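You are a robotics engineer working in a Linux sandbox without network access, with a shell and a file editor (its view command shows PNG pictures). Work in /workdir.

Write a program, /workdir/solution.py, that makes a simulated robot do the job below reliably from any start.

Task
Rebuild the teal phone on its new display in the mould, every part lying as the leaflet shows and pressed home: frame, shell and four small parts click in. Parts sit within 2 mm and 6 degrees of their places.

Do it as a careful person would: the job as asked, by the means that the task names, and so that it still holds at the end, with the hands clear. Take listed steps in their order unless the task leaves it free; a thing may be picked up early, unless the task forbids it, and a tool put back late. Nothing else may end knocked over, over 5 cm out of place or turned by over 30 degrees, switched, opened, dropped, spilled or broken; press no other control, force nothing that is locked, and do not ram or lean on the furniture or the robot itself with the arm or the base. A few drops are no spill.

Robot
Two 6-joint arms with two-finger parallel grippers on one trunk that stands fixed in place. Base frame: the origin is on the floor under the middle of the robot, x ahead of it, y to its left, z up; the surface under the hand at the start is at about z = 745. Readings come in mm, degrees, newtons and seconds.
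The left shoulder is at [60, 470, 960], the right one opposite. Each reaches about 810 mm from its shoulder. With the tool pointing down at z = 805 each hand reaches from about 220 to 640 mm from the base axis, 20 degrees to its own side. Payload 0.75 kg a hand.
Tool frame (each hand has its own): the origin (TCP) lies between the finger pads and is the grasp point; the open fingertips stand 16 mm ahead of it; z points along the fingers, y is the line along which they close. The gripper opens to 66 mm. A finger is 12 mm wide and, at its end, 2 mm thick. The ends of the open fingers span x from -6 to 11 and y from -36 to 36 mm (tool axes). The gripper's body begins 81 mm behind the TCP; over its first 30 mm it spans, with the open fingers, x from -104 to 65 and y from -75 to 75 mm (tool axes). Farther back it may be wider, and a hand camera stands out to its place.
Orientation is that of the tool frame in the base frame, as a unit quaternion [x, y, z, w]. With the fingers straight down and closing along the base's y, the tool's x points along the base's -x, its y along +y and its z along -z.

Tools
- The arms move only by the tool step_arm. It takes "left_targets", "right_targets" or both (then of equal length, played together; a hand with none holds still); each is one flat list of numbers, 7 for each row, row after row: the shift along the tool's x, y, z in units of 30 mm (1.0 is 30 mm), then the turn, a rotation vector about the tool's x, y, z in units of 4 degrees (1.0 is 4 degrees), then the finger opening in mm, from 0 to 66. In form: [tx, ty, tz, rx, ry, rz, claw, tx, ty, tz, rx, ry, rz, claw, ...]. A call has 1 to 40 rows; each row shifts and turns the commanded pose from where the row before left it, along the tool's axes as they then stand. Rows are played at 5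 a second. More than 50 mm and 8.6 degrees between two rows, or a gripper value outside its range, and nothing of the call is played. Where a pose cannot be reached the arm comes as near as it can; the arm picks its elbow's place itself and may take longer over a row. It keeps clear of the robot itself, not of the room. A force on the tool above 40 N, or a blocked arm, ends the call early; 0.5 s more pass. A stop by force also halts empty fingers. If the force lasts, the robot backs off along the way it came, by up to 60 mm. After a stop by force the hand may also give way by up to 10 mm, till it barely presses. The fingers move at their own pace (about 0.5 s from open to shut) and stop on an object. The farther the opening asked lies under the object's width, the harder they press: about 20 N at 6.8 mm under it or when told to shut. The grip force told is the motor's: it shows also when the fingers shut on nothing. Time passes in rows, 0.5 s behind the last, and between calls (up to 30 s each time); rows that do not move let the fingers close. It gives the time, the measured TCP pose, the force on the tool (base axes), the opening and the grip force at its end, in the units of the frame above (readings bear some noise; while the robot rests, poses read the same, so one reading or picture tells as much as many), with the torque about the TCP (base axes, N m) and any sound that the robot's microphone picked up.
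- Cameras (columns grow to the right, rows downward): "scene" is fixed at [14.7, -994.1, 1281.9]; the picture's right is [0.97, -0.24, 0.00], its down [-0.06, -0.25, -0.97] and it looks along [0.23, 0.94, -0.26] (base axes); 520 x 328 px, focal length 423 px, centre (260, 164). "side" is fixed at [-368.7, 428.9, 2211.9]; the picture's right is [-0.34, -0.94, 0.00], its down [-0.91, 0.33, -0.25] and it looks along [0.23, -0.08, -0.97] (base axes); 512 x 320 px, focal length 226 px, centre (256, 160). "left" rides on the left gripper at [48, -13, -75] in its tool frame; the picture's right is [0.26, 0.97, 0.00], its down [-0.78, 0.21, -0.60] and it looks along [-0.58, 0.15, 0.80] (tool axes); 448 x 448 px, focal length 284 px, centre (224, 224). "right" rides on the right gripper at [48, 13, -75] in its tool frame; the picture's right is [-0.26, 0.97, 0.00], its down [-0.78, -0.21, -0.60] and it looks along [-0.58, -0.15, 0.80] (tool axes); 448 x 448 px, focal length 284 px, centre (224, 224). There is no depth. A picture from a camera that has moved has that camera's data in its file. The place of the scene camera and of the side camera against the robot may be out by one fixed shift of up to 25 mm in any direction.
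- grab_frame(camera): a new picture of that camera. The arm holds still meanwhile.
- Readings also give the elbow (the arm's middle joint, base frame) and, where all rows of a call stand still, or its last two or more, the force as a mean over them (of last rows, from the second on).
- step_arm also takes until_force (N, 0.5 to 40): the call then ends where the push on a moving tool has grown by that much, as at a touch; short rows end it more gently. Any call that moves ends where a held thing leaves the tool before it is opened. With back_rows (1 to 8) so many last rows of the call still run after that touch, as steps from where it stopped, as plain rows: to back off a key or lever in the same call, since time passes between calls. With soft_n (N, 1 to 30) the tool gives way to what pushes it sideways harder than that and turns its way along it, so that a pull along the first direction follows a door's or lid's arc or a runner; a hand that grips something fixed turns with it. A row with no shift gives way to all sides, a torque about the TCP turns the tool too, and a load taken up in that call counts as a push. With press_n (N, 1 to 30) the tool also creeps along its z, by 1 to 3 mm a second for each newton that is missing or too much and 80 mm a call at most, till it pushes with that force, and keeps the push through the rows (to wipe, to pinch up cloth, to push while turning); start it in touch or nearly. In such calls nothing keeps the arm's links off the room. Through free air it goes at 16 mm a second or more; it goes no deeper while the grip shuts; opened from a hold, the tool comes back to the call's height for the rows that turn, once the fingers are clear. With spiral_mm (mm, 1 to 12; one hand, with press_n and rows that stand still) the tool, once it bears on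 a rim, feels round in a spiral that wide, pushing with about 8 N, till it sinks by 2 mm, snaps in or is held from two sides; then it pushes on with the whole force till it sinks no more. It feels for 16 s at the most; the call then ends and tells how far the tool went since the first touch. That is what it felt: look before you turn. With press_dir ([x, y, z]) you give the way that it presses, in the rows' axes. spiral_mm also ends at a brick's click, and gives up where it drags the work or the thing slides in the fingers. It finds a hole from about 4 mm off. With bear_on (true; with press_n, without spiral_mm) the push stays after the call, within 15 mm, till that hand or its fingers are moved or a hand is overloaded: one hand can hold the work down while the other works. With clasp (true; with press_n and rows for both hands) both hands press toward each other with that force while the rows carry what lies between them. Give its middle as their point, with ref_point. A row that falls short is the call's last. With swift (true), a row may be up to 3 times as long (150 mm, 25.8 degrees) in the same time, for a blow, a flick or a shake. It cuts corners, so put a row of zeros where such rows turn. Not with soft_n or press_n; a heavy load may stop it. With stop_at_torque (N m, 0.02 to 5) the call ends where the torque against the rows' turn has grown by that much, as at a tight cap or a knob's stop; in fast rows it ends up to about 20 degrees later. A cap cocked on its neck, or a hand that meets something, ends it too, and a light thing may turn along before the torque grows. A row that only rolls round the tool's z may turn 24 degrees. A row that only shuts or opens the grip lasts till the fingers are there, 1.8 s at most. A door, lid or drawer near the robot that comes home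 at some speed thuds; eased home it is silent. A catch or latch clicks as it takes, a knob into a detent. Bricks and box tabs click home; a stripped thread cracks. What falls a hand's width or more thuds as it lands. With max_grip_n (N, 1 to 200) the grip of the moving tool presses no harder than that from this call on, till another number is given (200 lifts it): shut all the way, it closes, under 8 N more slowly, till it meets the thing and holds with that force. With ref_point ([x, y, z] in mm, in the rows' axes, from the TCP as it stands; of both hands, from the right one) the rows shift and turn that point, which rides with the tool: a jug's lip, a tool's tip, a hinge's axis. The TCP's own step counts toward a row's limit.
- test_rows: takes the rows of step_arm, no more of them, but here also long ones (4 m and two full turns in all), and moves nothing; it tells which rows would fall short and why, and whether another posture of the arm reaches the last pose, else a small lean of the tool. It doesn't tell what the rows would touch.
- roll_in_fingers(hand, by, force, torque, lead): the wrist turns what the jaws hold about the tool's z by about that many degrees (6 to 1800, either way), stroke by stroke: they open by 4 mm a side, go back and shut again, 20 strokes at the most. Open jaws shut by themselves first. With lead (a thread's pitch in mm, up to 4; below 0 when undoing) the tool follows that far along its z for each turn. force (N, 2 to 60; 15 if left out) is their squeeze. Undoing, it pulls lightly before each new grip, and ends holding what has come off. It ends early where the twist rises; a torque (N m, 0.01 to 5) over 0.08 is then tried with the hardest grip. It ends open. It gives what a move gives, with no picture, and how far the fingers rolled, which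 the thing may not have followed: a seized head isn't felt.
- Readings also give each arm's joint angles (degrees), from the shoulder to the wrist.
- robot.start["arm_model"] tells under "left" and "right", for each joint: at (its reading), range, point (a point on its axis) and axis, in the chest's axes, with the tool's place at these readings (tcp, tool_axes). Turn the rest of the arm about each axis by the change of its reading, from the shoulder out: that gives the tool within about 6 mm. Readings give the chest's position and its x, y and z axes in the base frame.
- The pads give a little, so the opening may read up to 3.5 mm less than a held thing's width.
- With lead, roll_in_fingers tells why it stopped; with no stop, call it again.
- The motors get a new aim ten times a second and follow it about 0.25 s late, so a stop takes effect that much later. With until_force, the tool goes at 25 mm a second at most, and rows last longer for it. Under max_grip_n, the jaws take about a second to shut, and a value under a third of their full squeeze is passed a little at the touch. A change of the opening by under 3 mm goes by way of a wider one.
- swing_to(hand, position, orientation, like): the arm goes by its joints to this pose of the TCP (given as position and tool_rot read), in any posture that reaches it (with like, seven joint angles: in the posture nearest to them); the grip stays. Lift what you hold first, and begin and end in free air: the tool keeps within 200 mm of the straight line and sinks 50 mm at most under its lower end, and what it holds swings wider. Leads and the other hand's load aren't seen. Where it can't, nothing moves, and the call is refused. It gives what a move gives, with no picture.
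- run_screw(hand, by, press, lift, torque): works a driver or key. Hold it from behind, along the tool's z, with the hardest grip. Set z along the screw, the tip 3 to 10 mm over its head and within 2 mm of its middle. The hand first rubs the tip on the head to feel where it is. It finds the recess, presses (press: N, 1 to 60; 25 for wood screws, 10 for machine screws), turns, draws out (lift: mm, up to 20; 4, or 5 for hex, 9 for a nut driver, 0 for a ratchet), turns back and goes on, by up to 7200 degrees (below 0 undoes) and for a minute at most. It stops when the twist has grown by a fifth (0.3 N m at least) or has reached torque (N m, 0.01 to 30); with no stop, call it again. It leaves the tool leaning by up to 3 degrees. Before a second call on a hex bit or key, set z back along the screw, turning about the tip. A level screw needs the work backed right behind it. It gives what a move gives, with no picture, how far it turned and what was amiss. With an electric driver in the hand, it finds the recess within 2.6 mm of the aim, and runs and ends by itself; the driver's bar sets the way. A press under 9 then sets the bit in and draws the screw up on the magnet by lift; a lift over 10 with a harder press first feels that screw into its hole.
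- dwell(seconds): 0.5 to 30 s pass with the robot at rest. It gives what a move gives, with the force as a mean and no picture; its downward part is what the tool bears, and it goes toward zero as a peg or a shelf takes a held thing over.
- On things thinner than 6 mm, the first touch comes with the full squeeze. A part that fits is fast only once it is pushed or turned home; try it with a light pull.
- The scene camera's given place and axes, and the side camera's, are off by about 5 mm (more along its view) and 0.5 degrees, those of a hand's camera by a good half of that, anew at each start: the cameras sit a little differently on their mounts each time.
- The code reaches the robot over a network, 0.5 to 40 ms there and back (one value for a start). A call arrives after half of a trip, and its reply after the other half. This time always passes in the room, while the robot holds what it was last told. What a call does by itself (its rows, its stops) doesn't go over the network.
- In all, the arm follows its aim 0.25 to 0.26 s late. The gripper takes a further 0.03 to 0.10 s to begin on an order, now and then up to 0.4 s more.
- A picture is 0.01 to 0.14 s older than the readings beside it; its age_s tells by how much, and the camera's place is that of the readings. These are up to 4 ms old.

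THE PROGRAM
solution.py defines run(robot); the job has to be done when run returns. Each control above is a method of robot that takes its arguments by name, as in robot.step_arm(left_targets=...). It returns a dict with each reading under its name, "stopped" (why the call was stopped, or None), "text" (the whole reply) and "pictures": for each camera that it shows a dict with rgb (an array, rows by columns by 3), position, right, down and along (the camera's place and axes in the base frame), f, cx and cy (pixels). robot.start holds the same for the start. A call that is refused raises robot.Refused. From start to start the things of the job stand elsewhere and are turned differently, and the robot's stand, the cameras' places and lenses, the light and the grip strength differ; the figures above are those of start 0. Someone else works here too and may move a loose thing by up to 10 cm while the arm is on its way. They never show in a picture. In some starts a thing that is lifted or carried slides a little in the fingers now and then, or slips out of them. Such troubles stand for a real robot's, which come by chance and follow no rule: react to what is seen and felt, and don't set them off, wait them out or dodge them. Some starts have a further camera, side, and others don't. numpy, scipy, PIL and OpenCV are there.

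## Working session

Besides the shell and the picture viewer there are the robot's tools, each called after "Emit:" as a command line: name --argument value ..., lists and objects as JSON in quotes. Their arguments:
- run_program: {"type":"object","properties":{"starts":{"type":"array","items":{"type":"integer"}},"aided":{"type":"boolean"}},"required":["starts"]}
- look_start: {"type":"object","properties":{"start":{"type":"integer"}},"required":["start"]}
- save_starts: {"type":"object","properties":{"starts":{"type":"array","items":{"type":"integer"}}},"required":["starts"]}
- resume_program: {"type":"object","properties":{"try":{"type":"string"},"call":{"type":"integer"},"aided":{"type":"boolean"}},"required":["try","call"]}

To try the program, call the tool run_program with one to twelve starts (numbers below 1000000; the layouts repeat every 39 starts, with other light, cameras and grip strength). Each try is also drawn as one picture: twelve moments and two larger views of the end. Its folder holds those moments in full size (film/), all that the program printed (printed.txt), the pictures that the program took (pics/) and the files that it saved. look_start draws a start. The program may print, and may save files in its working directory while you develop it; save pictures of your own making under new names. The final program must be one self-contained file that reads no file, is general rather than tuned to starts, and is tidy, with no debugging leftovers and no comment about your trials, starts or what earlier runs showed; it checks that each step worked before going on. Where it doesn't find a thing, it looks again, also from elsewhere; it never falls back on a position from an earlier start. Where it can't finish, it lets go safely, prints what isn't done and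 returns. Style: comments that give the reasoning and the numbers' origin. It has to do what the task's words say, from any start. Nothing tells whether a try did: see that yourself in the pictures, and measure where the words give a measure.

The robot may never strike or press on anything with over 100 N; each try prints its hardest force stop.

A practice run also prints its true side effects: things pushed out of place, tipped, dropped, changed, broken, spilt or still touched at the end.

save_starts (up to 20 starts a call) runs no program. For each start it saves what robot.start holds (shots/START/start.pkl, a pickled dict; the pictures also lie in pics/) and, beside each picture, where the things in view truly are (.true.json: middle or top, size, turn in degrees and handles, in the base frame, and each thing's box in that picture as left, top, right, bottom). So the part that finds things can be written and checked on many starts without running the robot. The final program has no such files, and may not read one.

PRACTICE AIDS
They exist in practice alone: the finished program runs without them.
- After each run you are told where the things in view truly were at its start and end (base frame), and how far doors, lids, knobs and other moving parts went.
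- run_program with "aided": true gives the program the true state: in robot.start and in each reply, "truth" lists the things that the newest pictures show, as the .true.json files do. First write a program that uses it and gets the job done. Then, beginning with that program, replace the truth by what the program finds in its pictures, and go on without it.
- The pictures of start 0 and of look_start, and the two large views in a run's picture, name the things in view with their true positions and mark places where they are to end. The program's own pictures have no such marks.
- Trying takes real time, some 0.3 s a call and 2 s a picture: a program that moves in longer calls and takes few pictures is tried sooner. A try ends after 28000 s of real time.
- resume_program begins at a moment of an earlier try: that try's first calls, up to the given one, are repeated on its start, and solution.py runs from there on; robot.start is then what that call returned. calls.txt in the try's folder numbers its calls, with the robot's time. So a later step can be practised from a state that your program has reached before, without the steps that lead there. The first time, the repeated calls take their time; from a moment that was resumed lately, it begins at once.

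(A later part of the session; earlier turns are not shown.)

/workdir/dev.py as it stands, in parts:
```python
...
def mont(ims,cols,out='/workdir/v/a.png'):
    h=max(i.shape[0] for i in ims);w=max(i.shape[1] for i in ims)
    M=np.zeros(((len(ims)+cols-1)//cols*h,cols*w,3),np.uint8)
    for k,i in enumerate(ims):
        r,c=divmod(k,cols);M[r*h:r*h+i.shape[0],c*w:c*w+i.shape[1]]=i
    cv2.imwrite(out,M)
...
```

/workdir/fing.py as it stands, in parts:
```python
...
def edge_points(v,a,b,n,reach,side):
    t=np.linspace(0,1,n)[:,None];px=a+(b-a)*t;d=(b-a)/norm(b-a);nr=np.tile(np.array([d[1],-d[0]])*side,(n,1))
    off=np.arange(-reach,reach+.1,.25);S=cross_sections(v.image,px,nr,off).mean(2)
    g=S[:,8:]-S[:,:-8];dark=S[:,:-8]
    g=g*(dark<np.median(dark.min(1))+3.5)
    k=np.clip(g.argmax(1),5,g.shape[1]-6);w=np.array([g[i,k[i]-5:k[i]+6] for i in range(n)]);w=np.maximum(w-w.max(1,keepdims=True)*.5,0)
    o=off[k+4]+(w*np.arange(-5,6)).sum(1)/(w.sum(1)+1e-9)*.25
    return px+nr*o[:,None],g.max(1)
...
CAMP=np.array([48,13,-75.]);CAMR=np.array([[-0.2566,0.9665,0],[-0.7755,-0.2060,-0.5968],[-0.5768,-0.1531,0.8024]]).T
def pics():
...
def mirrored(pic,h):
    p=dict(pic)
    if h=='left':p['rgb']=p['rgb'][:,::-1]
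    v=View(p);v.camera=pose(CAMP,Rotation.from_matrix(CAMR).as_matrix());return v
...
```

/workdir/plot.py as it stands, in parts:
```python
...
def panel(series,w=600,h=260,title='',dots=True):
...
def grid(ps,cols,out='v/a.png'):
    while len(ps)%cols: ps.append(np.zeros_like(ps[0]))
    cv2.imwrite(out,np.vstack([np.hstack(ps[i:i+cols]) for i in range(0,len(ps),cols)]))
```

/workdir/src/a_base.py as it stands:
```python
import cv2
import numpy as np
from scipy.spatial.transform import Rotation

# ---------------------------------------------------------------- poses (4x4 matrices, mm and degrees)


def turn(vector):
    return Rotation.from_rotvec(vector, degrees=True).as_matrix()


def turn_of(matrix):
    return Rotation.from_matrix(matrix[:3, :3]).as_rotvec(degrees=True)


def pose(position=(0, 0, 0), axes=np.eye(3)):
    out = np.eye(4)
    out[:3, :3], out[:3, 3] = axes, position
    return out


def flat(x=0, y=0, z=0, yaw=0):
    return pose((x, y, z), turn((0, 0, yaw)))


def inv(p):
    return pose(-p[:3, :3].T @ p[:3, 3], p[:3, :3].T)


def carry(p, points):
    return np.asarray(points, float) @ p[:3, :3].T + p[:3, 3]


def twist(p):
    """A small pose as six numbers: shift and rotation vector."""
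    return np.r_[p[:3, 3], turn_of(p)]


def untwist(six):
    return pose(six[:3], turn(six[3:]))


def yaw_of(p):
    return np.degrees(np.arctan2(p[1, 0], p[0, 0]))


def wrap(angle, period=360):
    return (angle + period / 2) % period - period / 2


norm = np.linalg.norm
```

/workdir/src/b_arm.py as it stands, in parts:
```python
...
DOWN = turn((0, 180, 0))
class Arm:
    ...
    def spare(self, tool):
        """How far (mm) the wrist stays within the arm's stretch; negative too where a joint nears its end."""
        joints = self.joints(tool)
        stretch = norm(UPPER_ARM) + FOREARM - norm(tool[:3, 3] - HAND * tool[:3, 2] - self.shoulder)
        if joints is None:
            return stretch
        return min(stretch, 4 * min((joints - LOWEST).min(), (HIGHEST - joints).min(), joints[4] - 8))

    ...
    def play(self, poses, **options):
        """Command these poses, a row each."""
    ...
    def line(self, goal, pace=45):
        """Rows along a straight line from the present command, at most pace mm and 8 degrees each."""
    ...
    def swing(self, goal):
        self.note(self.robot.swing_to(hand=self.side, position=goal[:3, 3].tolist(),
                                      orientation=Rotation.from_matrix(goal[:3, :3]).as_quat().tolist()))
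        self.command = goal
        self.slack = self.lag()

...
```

View /workdir/v/a.png

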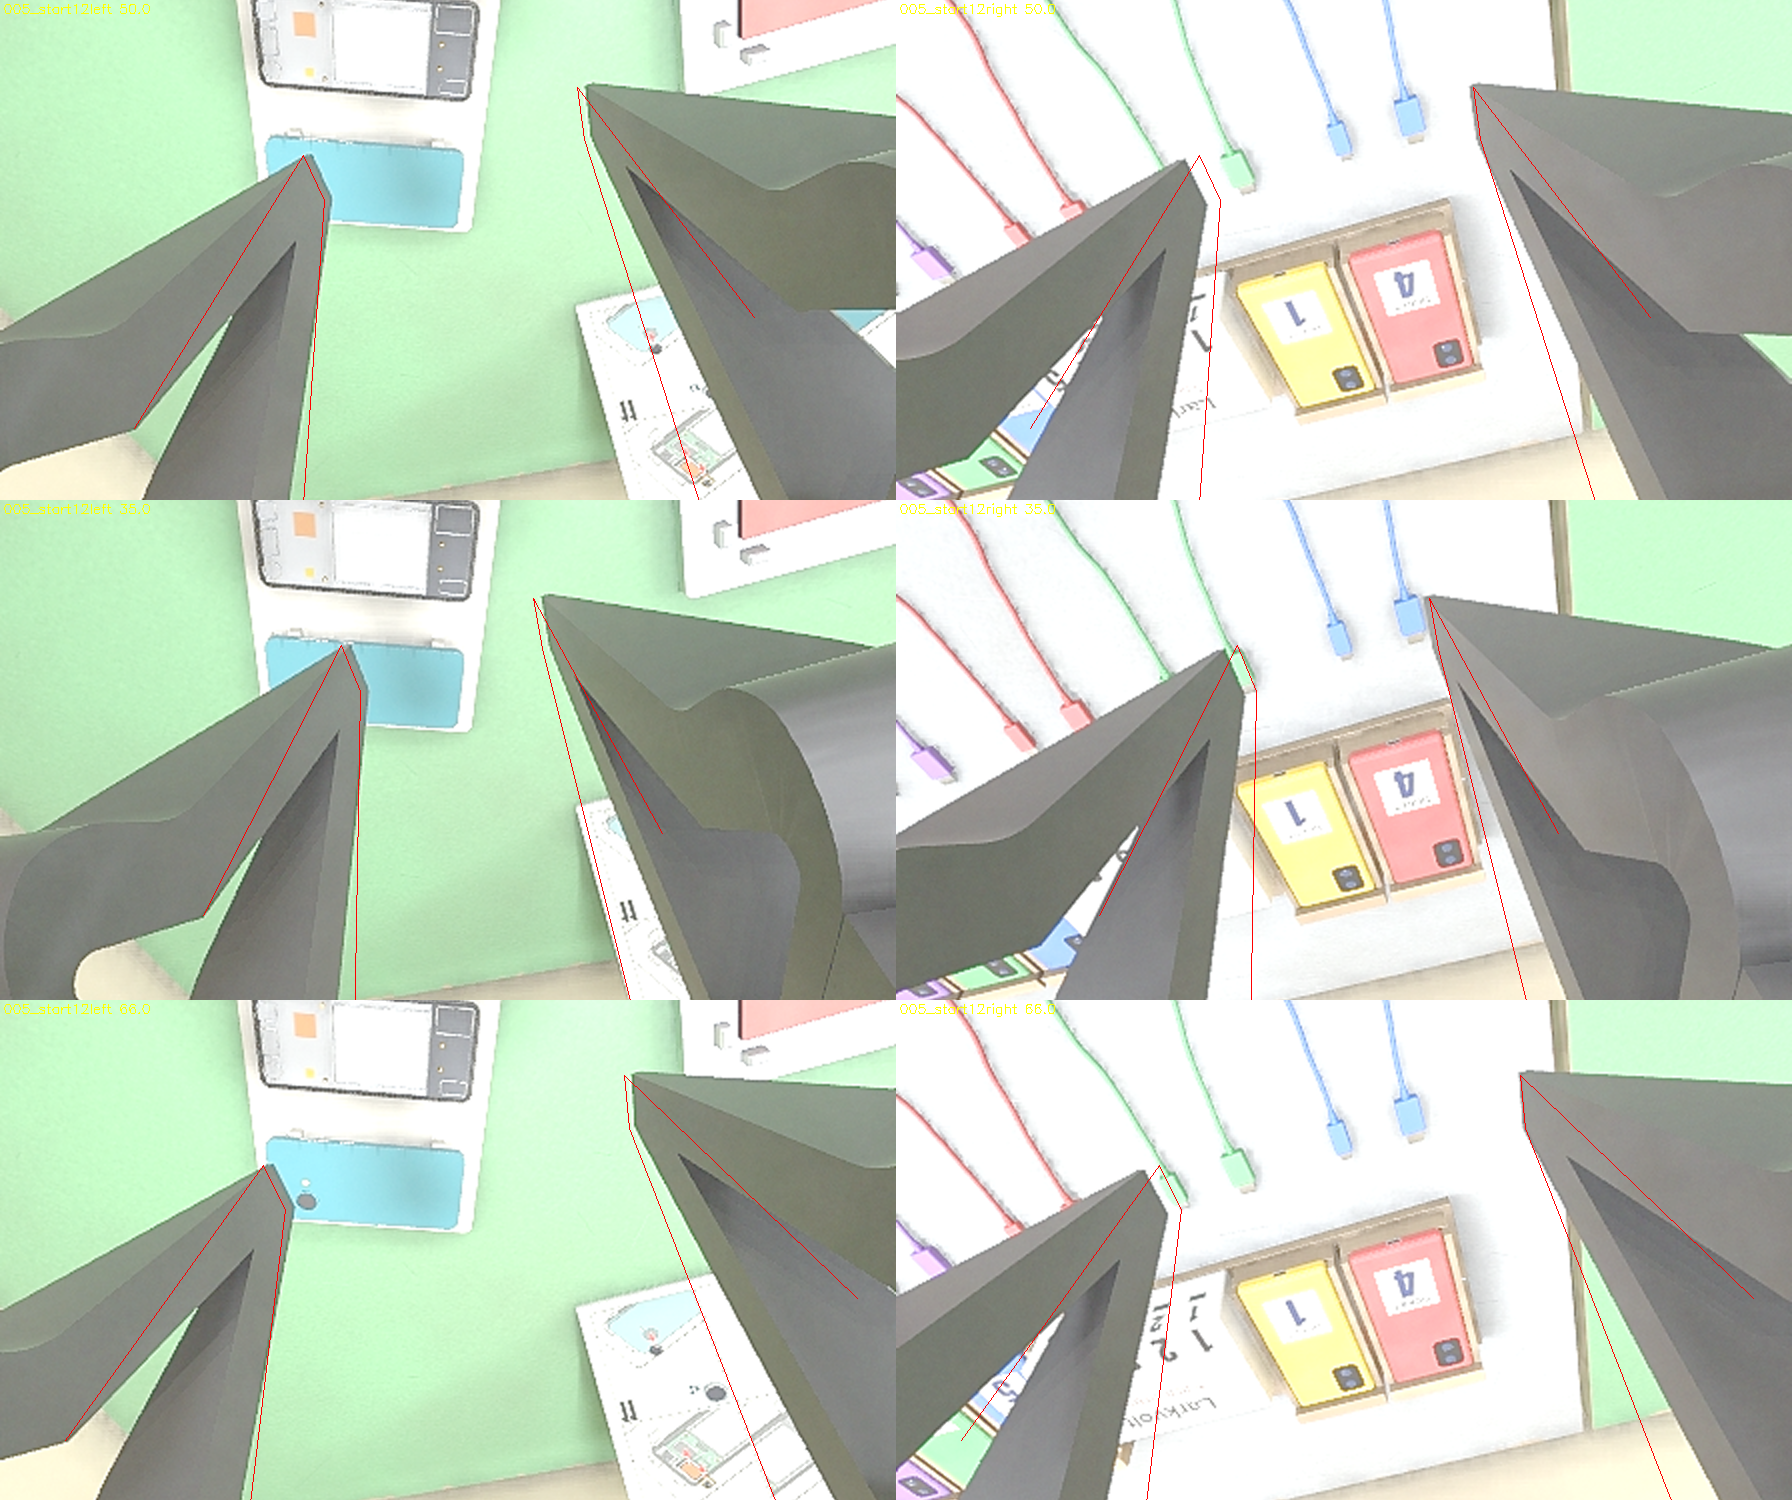

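```bash
cd /workdir && cat > fing2.py <<'E'
from fing import *
D=pics();keys=sorted({d[0] for d in D});V=[mirrored(d[3],d[1]) for d in D]
CR=Rotation.from_matrix(CAMR).as_matrix()
def proj(P,cam):
    q=(P-CAMP-cam[:3])@(CR@turn(cam[3:]));return q[...,:2]/q[...,2:]*284.3+223.5
# params: A'(x,y,z) K(x,y) A(x,y,z) B(x,z) C(x,y)
def segs(p,s,op):
    A1=np.array([p[0],p[1],p[7]]);K=np.array([p[3],p[4],-15]);A=np.array([p[5],p[6],p[7]]);B=np.array([p[8],p[6],p[9]]);C=np.array([p[10],p[11],-30])
    S=np.array([[K,A1],[A,B],[B,C]]);S[...,1]=s*(S[...,1]+op/2);return S
p=np.array([8,1.5,18.6,18,10,8,0,18.6,-2,18.6,-17,0.])
def ld(a,b,x):d=(b-a)/norm(b-a);return (x-a)@np.array([d[1],-d[0]])
def r0(k):
    q=p.copy();q[3:5]=k;r=[]
    for s,op,x in((-1,66,(0,272)),(-1,35,(0,265)),(1,66,(448,141)),(1,35,(435,172))):
        a,b=proj(segs(q,s,op)[0],np.zeros(6));r.append(ld(a,b,np.array(x)))
    return r
p[3:5]=least_squares(r0,p[3:5]).x;print(p,r0(p[3:5]))
cams={k:np.zeros(6) for k in keys}
for it,reach in enumerate((16,10,5,3,3)):
    obs=[]
    for d,v in zip(D,V):
        o=[]
        for s in(-1,1):
            for li,S in enumerate(segs(p,s,d[2])):
                a,b=proj(S,cams[d[0]]);m=4/norm(b-a);x,g=edge_points(v,a+(b-a)*m,b-(b-a)*m,12,reach,-s)
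                k=(g>1.2)&(x>2).all(1)&(x<445).all(1);o.append((s,li,x[k]))
        obs.append(o)
    def res1(i,p,cam):
        return np.concatenate([ld(*proj(segs(p,s,D[i][2])[li],cam),x) for s,li,x in obs[i]])
    sc=max(reach/8,.3)
    for rep in range(2):
        for k in keys:
            I=[i for i,d in enumerate(D) if d[0]==k]
            cams[k]=least_squares(lambda c:np.r_[np.concatenate([res1(i,p,c) for i in I]),c/[20,20,20,2,2,2]],cams[k],loss='cauchy',f_scale=sc,max_nfev=10).x
        # Schur step on the shared shape
        H=np.eye(12)*1e-2;g=np.zeros(12)
        for k in keys:
            I=[i for i,d in enumerate(D) if d[0]==k];f=lambda p,c:np.concatenate([res1(i,p,c) for i in I]);r=f(p,cams[k]);w=1/(1+(r/sc)**2)/.3**2
            Jp=np.array([(f(p+1e-3*e,cams[k])-r)*1e3 for e in np.eye(12)]).T;Jc=np.array([(f(p,cams[k]+1e-3*e)-r)*1e3 for e in np.eye(6)]).T
            Pr=np.diag(1/np.array([2,2,2,.3,.3,.3])**2);Hc=np.linalg.inv((Jc.T*w)@Jc+Pr);X=(Jp.T*w)@Jc
            H+=(Jp.T*w)@Jp-X@Hc@X.T;g+=(Jp.T*w)@r-X@Hc@((Jc.T*w)@r+Pr@cams[k])
        p=p-np.linalg.solve(H,g)
    R=np.concatenate([res1(i,p,cams[D[i][0]]) for i in range(len(D))]);C=np.array(list(cams.values()))
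    print(reach,p,np.median(abs(R)).round(2),C.mean(0),C.std(0),flush=True)
print(np.sqrt(np.diag(np.linalg.inv(H))))
for k in keys:
    if k[:3] in('005','009','12l','12r','29l','29r','37l','37r'):print(k,cams[k])
pickle.dump((p,cams),open('fing.pkl','wb'))
ims=[]
for d,v in list(zip(D,V))[:6]:
    im=cv2.resize((v.image*22).clip(0,255).astype(np.uint8)[...,::-1],None,fx=2,fy=2,interpolation=cv2.INTER_CUBIC)
    for s in(-1,1):
        for S in segs(p,s,d[2]):cv2.polylines(im,[np.rint((proj(S,cams[d[0]])*2+.5)*8).astype(np.int32)],False,(0,0,255),1,cv2.LINE_AA,3)
    ims.append(im[220:620])
mont(ims,2)
E
time python3 fing2.py
```

```text
[  8.     1.5   18.6    8.25  34.49   8.     0.    18.6   -2.    18.6  -17.     0.  ] [np.float64(-11.250313241251618), np.float64(10.439711235265305), np.float64(-4.568007527488293), np.float64(4.9911722486295576)]
16 [  8.     1.88  18.6   14.88  13.4    8.03   0.03  15.86  -1.68  15.93 -17.03   3.74] 0.57 [-0.55 -0.39 -0.11  0.41  0.09  0.55] [1.74 2.25 2.87 0.69 1.42 0.48]
10 [  7.72   2.78  18.6   14.22  15.45   8.02   0.03  15.87  -1.9   15.96 -18.05   4.44] 0.09 [-0.01  0.3   0.03 -0.   -0.09  0.07] [2.14 1.95 2.87 0.4  0.88 0.49]
5 [  7.73   2.75  18.6   14.24  15.39   8.02   0.03  15.83  -1.89  15.92 -18.07   4.45] 0.08 [-0.01  0.35  0.02 -0.02 -0.12  0.06] [2.17 1.86 2.85 0.3  0.83 0.51]
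3 [  7.72   2.78  18.6   14.25  15.35   8.02   0.02  15.83  -1.88  15.91 -18.06   4.44] 0.08 [-0.01  0.34  0.02 -0.01 -0.11  0.06] [2.17 1.86 2.86 0.29 0.83 0.51]
3 [  7.72   2.78  18.6   14.25  15.36   8.02   0.02  15.83  -1.89  15.91 -18.06   4.44] 0.07 [-0.02  0.34  0.02 -0.01 -0.11  0.06] [2.17 1.86 2.86 0.3  0.83 0.51]
[ 0.23  0.11 10.    0.23  0.13 10.    0.02  0.24  0.23  0.23  0.24  0.04]
005_start12left [ 1.09 -1.56 -3.92 -0.14  0.16  0.08]
005_start12right [-2.15  1.44  0.75  0.23 -0.27  0.23]
009_start29left [ 0.59 -1.21 -0.74  0.04 -0.13  0.1 ]
009_start29right [ 0.63 -0.3  -3.99 -0.13  0.19  0.15]
009_start37left [-0.3  -0.07  3.91  0.02  0.15 -0.03]
009_start37right [-0.14  2.84 -2.92 -0.31  0.05  0.15]
12left [ 1.06 -1.5  -3.37 -0.29  0.13  0.1 ]
12right [-2.11  1.52  1.04  0.11 -0.3   0.24]
29left [ 0.78 -1.16 -0.53 -0.12 -0.15  0.07]
29right [ 0.75 -0.25 -3.83 -0.26  0.2   0.18]
37left [-0.19 -0.06  4.04 -0.1   0.17 -0.01]
37right [-0.02  2.83 -2.82 -0.42  0.08  0.17]
real	0m52.704s
user	0m48.524s
sys	0m0.882s
```

View /workdir/v/a.png

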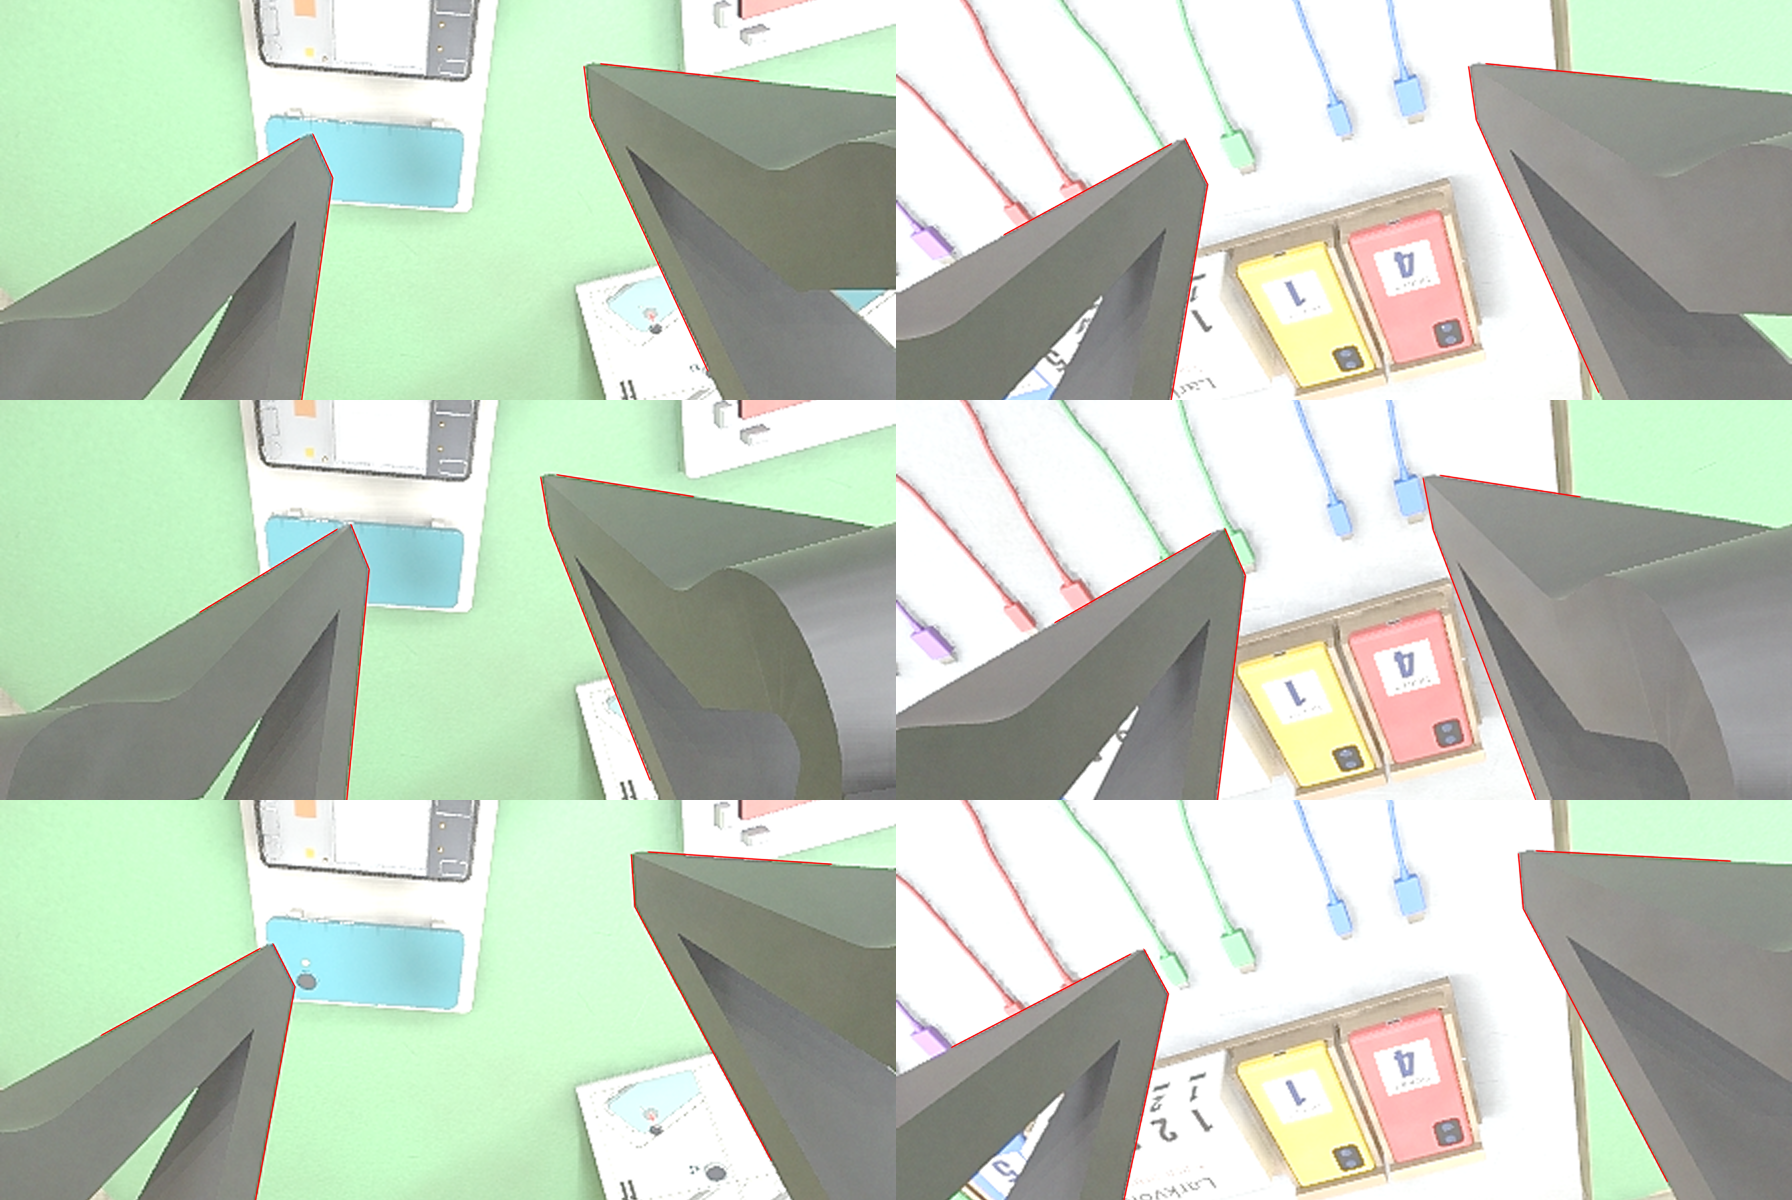

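```bash
cd /workdir
cat > x1.py <<'E'
import pickle
LOG=[]
def run(robot):
    L=Arm(robot,'left');L.swing(pose((330,420,950),DOWN))
    A=Arm(robot,'right');rng=np.random.default_rng(int(robot.start['left_position'][0]))
    for k,(x,y,yaw) in enumerate([(285,10,90),(285,-100,0),(500,-260,0),(370,-350,90)]):
        T=pose((x,y,815),turn((0,0,yaw))@DOWN)
        if k==0:A.swing(pose((330,-200,950),DOWN))
        A.play(A.line(flat(0,0,60)@T));print(round(A.spare(T)),(A.pose[:3,3]-T[:3,3]).round())
        tip=lambda:carry(A.pose,(3,0,16))
        r=T[:3,3]-A.shoulder;r[2]=0;r/=norm(r);M=np.array([r,[-r[1],r[0],0],[0,0,1]])
        for var in range(4):
          for rep in range(2):
            d=M.T@[[.3,.25,-1],[.15,.25,-1],[-.3,.25,-1],[.3,.25,-1]][var]
            goal=carry(T,(3,0,16))+[*rng.uniform(-4,4,2),0]
            A.play(A.line(flat(*(goal-30*d-tip()))@A.command))
            A.play(A.line(flat(*(goal-16*d-tip()))@A.command,5))
            tr=[]
            for i in range(20):
                e=goal-tip();tr.append(M@e)
                if -e[2]<.3:break
                dz=np.clip(-e[2]*.4,.7,4)
                st=d*dz+(e+d*e[2])*(.8 if var<3 else .5)
                rows=A.line(flat(*st)@A.command,2)
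                if var==3 and norm(st)<1.2:rows.insert(0,flat(*st*(1-1.25/norm(st)))@A.command)
                A.play(rows)
            A.play([flat(0,0,3.5)@A.command]);tr.append(M@(goal-tip()))
            A.play([A.command]*8);tr.append(M@(goal-tip()))
            LOG.append(dict(k=k,var=var,tr=np.array(tr)))
        pickle.dump(LOG,open('log.pkl','wb'))
E
cat src/a_base.py src/b_arm.py x1.py > solution.py
cat > an5.py <<'E'
import pickle,sys,glob;from plot import *
np.set_printoptions(suppress=True,precision=2,linewidth=200)
ps=[];L=sum([pickle.load(open(f,'rb')) for f in sorted(glob.glob(f'runs/{sys.argv[1]}_*/log.pkl'))],[])
for var in range(1+max(l['var'] for l in L)):
    T=[l['tr'] for l in L if l['var']==var]
    for j in(-3,-2,-1):
        E=np.array([t[j] for t in T]);print(var,j,'mean',E.mean(0),'sd',E.std(0),'max',abs(E).max(0),np.mean([len(t)-2 for t in T]).round(1))
    for j in (0,1):ps.append(panel([(np.clip(t[:-2,2],-8,2),np.clip(t[:-2,j],-3,3)) for t in T],w=800,h=330,title=f'{var} '+'rt'[j]))
grid(ps,2)
E
```

```text
(no output)
```

Emit:
run_program --starts '[12,31,2]'

```text
start 12: the program ran to its end; ended at 468 s after 437 calls; force stops 0; side effects: none; picture: runs/014_start12/film.png
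truly, at the start (base frame, mm): small display middle [391.0, 335.0, 759.0], turned -68.0 degrees; main board middle [612.0, -63.0, 759.0], turned -88.0 degrees; slim battery middle [616.0, -193.0, 760.0], turned -88.0 degrees; mid frame middle [475.0, 368.0, 760.0], turned -68.0 degrees; teal phone shell middle [559.0, 401.0, 762.0], turned -68.0 degrees; panel rest middle [475.0, 368.0, 751.0], turned -68.0 degrees; display mould middle [510.0, 105.0, 758.0], turned -90.0 degrees; red phone middle [650.0, -675.0, 785.0], turned -90.0 degrees; yellow phone middle [650.0, -765.0, 785.0], turned -90.0 degrees
truly, at the end (base frame, mm): small display middle [391.0, 335.0, 759.0], turned -68.0 degrees; earpiece middle [480.0, -107.0, 760.0], turned -88.0 degrees; selfie camera middle [481.0, -153.0, 760.0], turned -88.0 degrees; vibration motor middle [478.0, -61.0, 760.0], turned -88.0 degrees; main board middle [612.0, -63.0, 759.0], turned -88.0 degrees; headphone jack middle [482.0, -205.0, 760.0], turned -88.0 degrees; slim battery middle [616.0, -193.0, 760.0], turned -88.0 degrees; mid frame middle [475.0, 368.0, 760.0], turned -68.0 degrees; main camera middle [534.0, -59.0, 760.0], turned -88.0 degrees; shield lid middle [536.0, -111.0, 759.0], turned -88.0 degrees; loudspeaker middle [537.0, -165.0, 760.0], turned -88.0 degrees; teal phone shell middle [559.0, 401.0, 762.0], turned -68.0 degrees; panel rest middle [475.0, 368.0, 751.0], turned -68.0 degrees; module rest middle [558.0, -137.0, 751.0], turned -88.0 degrees; display mould middle [510.0, 105.0, 758.0], turned -90.0 degrees; red phone middle [650.0, -675.0, 785.0], turned -90.0 degrees
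73 [-2. -5. 51.]
167 [-0. -3. 50.]
115 [-4. -3. 60.]
137 [ 1.  0. 64.]

start 31: the program ran to its end; ended at 454 s after 436 calls; force stops 0; side effects: none; picture: runs/014_start31/film.png
truly, at the start (base frame, mm): small display middle [468.0, 397.0, 759.0], turned -115.0 degrees; main board middle [620.0, -91.0, 759.0], turned -109.0 degrees; slim battery middle [578.0, -214.0, 760.0], turned -109.0 degrees; mid frame middle [549.0, 359.0, 760.0], turned -115.0 degrees; teal phone shell middle [631.0, 321.0, 762.0], turned -115.0 degrees; red phone middle [650.0, -675.0, 785.0], turned -90.0 degrees; yellow phone middle [650.0, -765.0, 785.0], turned -90.0 degrees; display mould middle [510.0, 105.0, 758.0], turned -90.0 degrees
truly, at the end (base frame, mm): small display middle [468.0, 397.0, 759.0], turned -115.0 degrees; earpiece middle [480.0, -86.0, 760.0], turned -109.0 degrees; selfie camera middle [465.0, -130.0, 760.0], turned -109.0 degrees; vibration motor middle [494.0, -43.0, 760.0], turned -109.0 degrees; main board middle [620.0, -91.0, 759.0], turned -109.0 degrees; headphone jack middle [449.0, -179.0, 760.0], turned -109.0 degrees; slim battery middle [578.0, -214.0, 760.0], turned -109.0 degrees; mid frame middle [549.0, 359.0, 760.0], turned -115.0 degrees; main camera middle [548.0, -61.0, 760.0], turned -109.0 degrees; shield lid middle [531.0, -110.0, 759.0], turned -109.0 degrees; loudspeaker middle [514.0, -161.0, 760.0], turned -109.0 degrees; teal phone shell middle [631.0, 321.0, 762.0], turned -115.0 degrees; module rest middle [544.0, -142.0, 751.0], turned -109.0 degrees; panel rest middle [549.0, 359.0, 751.0], turned -115.0 degrees; display mould middle [510.0, 105.0, 758.0], turned -90.0 degrees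; red phone middle [650.0, -675.0, 785.0], turned -90.0 degrees
73 [-2. -4. 51.]
167 [-4. -1. 50.]
115 [-5. -4. 60.]
137 [-3.  0. 63.]

start 2: the program ran to its end; ended at 452 s after 435 calls; force stops 0; side effects: none; picture: runs/014_start2/film.png
truly, at the start (base frame, mm): small display middle [404.0, 367.0, 759.0], turned -100.0 degrees; earpiece middle [425.0, -142.0, 760.0], turned -83.0 degrees; selfie camera middle [431.0, -187.0, 760.0], turned -83.0 degrees; vibration motor middle [420.0, -96.0, 760.0], turned -83.0 degrees; main board middle [554.0, -86.0, 759.0], turned -83.0 degrees; charging board middle [560.0, -141.0, 760.0], turned -83.0 degrees; headphone jack middle [437.0, -239.0, 760.0], turned -83.0 degrees; slim battery middle [569.0, -215.0, 760.0], turned -83.0 degrees; mid frame middle [493.0, 351.0, 760.0], turned -100.0 degrees; main camera middle [475.0, -89.0, 760.0], turned -83.0 degrees; shield lid middle [482.0, -141.0, 759.0], turned -83.0 degrees; loudspeaker middle [488.0, -194.0, 760.0], turned -83.0 degrees; teal phone shell middle [581.0, 334.0, 762.0], turned -100.0 degrees; module rest middle [507.0, -164.0, 751.0], turned -83.0 degrees; display mould middle [510.0, 105.0, 758.0], turned -90.0 degrees; panel rest middle [493.0, 351.0, 751.0], turned -100.0 degrees
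truly, at the end (base frame, mm): small display middle [404.0, 367.0, 759.0], turned -100.0 degrees; earpiece middle [425.0, -142.0, 760.0], turned -83.0 degrees; selfie camera middle [431.0, -187.0, 760.0], turned -83.0 degrees; vibration motor middle [420.0, -96.0, 760.0], turned -83.0 degrees; main board middle [554.0, -86.0, 759.0], turned -83.0 degrees; charging board middle [560.0, -141.0, 760.0], turned -83.0 degrees; headphone jack middle [437.0, -239.0, 760.0], turned -83.0 degrees; slim battery middle [569.0, -215.0, 760.0], turned -83.0 degrees; mid frame middle [493.0, 351.0, 760.0], turned -100.0 degrees; main camera middle [475.0, -89.0, 760.0], turned -83.0 degrees; shield lid middle [482.0, -141.0, 759.0], turned -83.0 degrees; loudspeaker middle [488.0, -194.0, 760.0], turned -83.0 degrees; teal phone shell middle [581.0, 334.0, 762.0], turned -100.0 degrees; module rest middle [507.0, -164.0, 751.0], turned -83.0 degrees; panel rest middle [493.0, 351.0, 751.0], turned -100.0 degrees; display mould middle [510.0, 105.0, 758.0], turned -90.0 degrees
73 [-1. -5. 52.]
167 [-2. -2. 50.]
115 [-4. -6. 60.]
137 [-1.  0. 64.]
```

```bash
cd /workdir; python3 an5.py 014
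```

```text
0 -3 mean [-0.08 -0.08  0.29] sd [0.64 0.31 0.45] max [1.48 0.68 1.45] 9.0
0 -2 mean [ 0.17 -0.24  0.  ] sd [0.73 0.34 0.78] max [2.16 0.85 1.94] 9.0
0 -1 mean [-0.03 -0.34 -0.19] sd [0.79 0.37 0.92] max [2.42 1.26 2.04] 9.0
1 -3 mean [1.32 0.17 0.62] sd [1.11 0.32 0.73] max [2.82 0.77 2.54] 10.0
1 -2 mean [1.82 0.03 0.28] sd [1.05 0.4  0.8 ] max [3.4  1.03 2.43] 10.0
1 -1 mean [ 1.62 -0.04  0.09] sd [0.98 0.42 0.86] max [3.09 1.16 2.23] 10.0
2 -3 mean [0.2  0.01 0.25] sd [0.38 0.37 0.32] max [0.81 1.22 0.95] 11.9
2 -2 mean [ 0.9  -0.03  0.36] sd [0.44 0.36 0.36] max [1.78 1.07 1.09] 11.9
2 -1 mean [ 1.19 -0.11  0.43] sd [0.45 0.33 0.35] max [1.96 0.94 1.19] 11.9
3 -3 mean [ 0.66 -0.02  0.41] sd [1.33 0.47 0.5 ] max [3.3  1.11 1.67] 10.9
3 -2 mean [ 0.74 -0.06 -0.06] sd [1.26 0.38 1.03] max [3.51 0.99 2.55] 10.9
3 -1 mean [ 0.6  -0.12 -0.19] sd [1.21 0.39 1.06] max [3.29 1.04 2.45] 10.9
```

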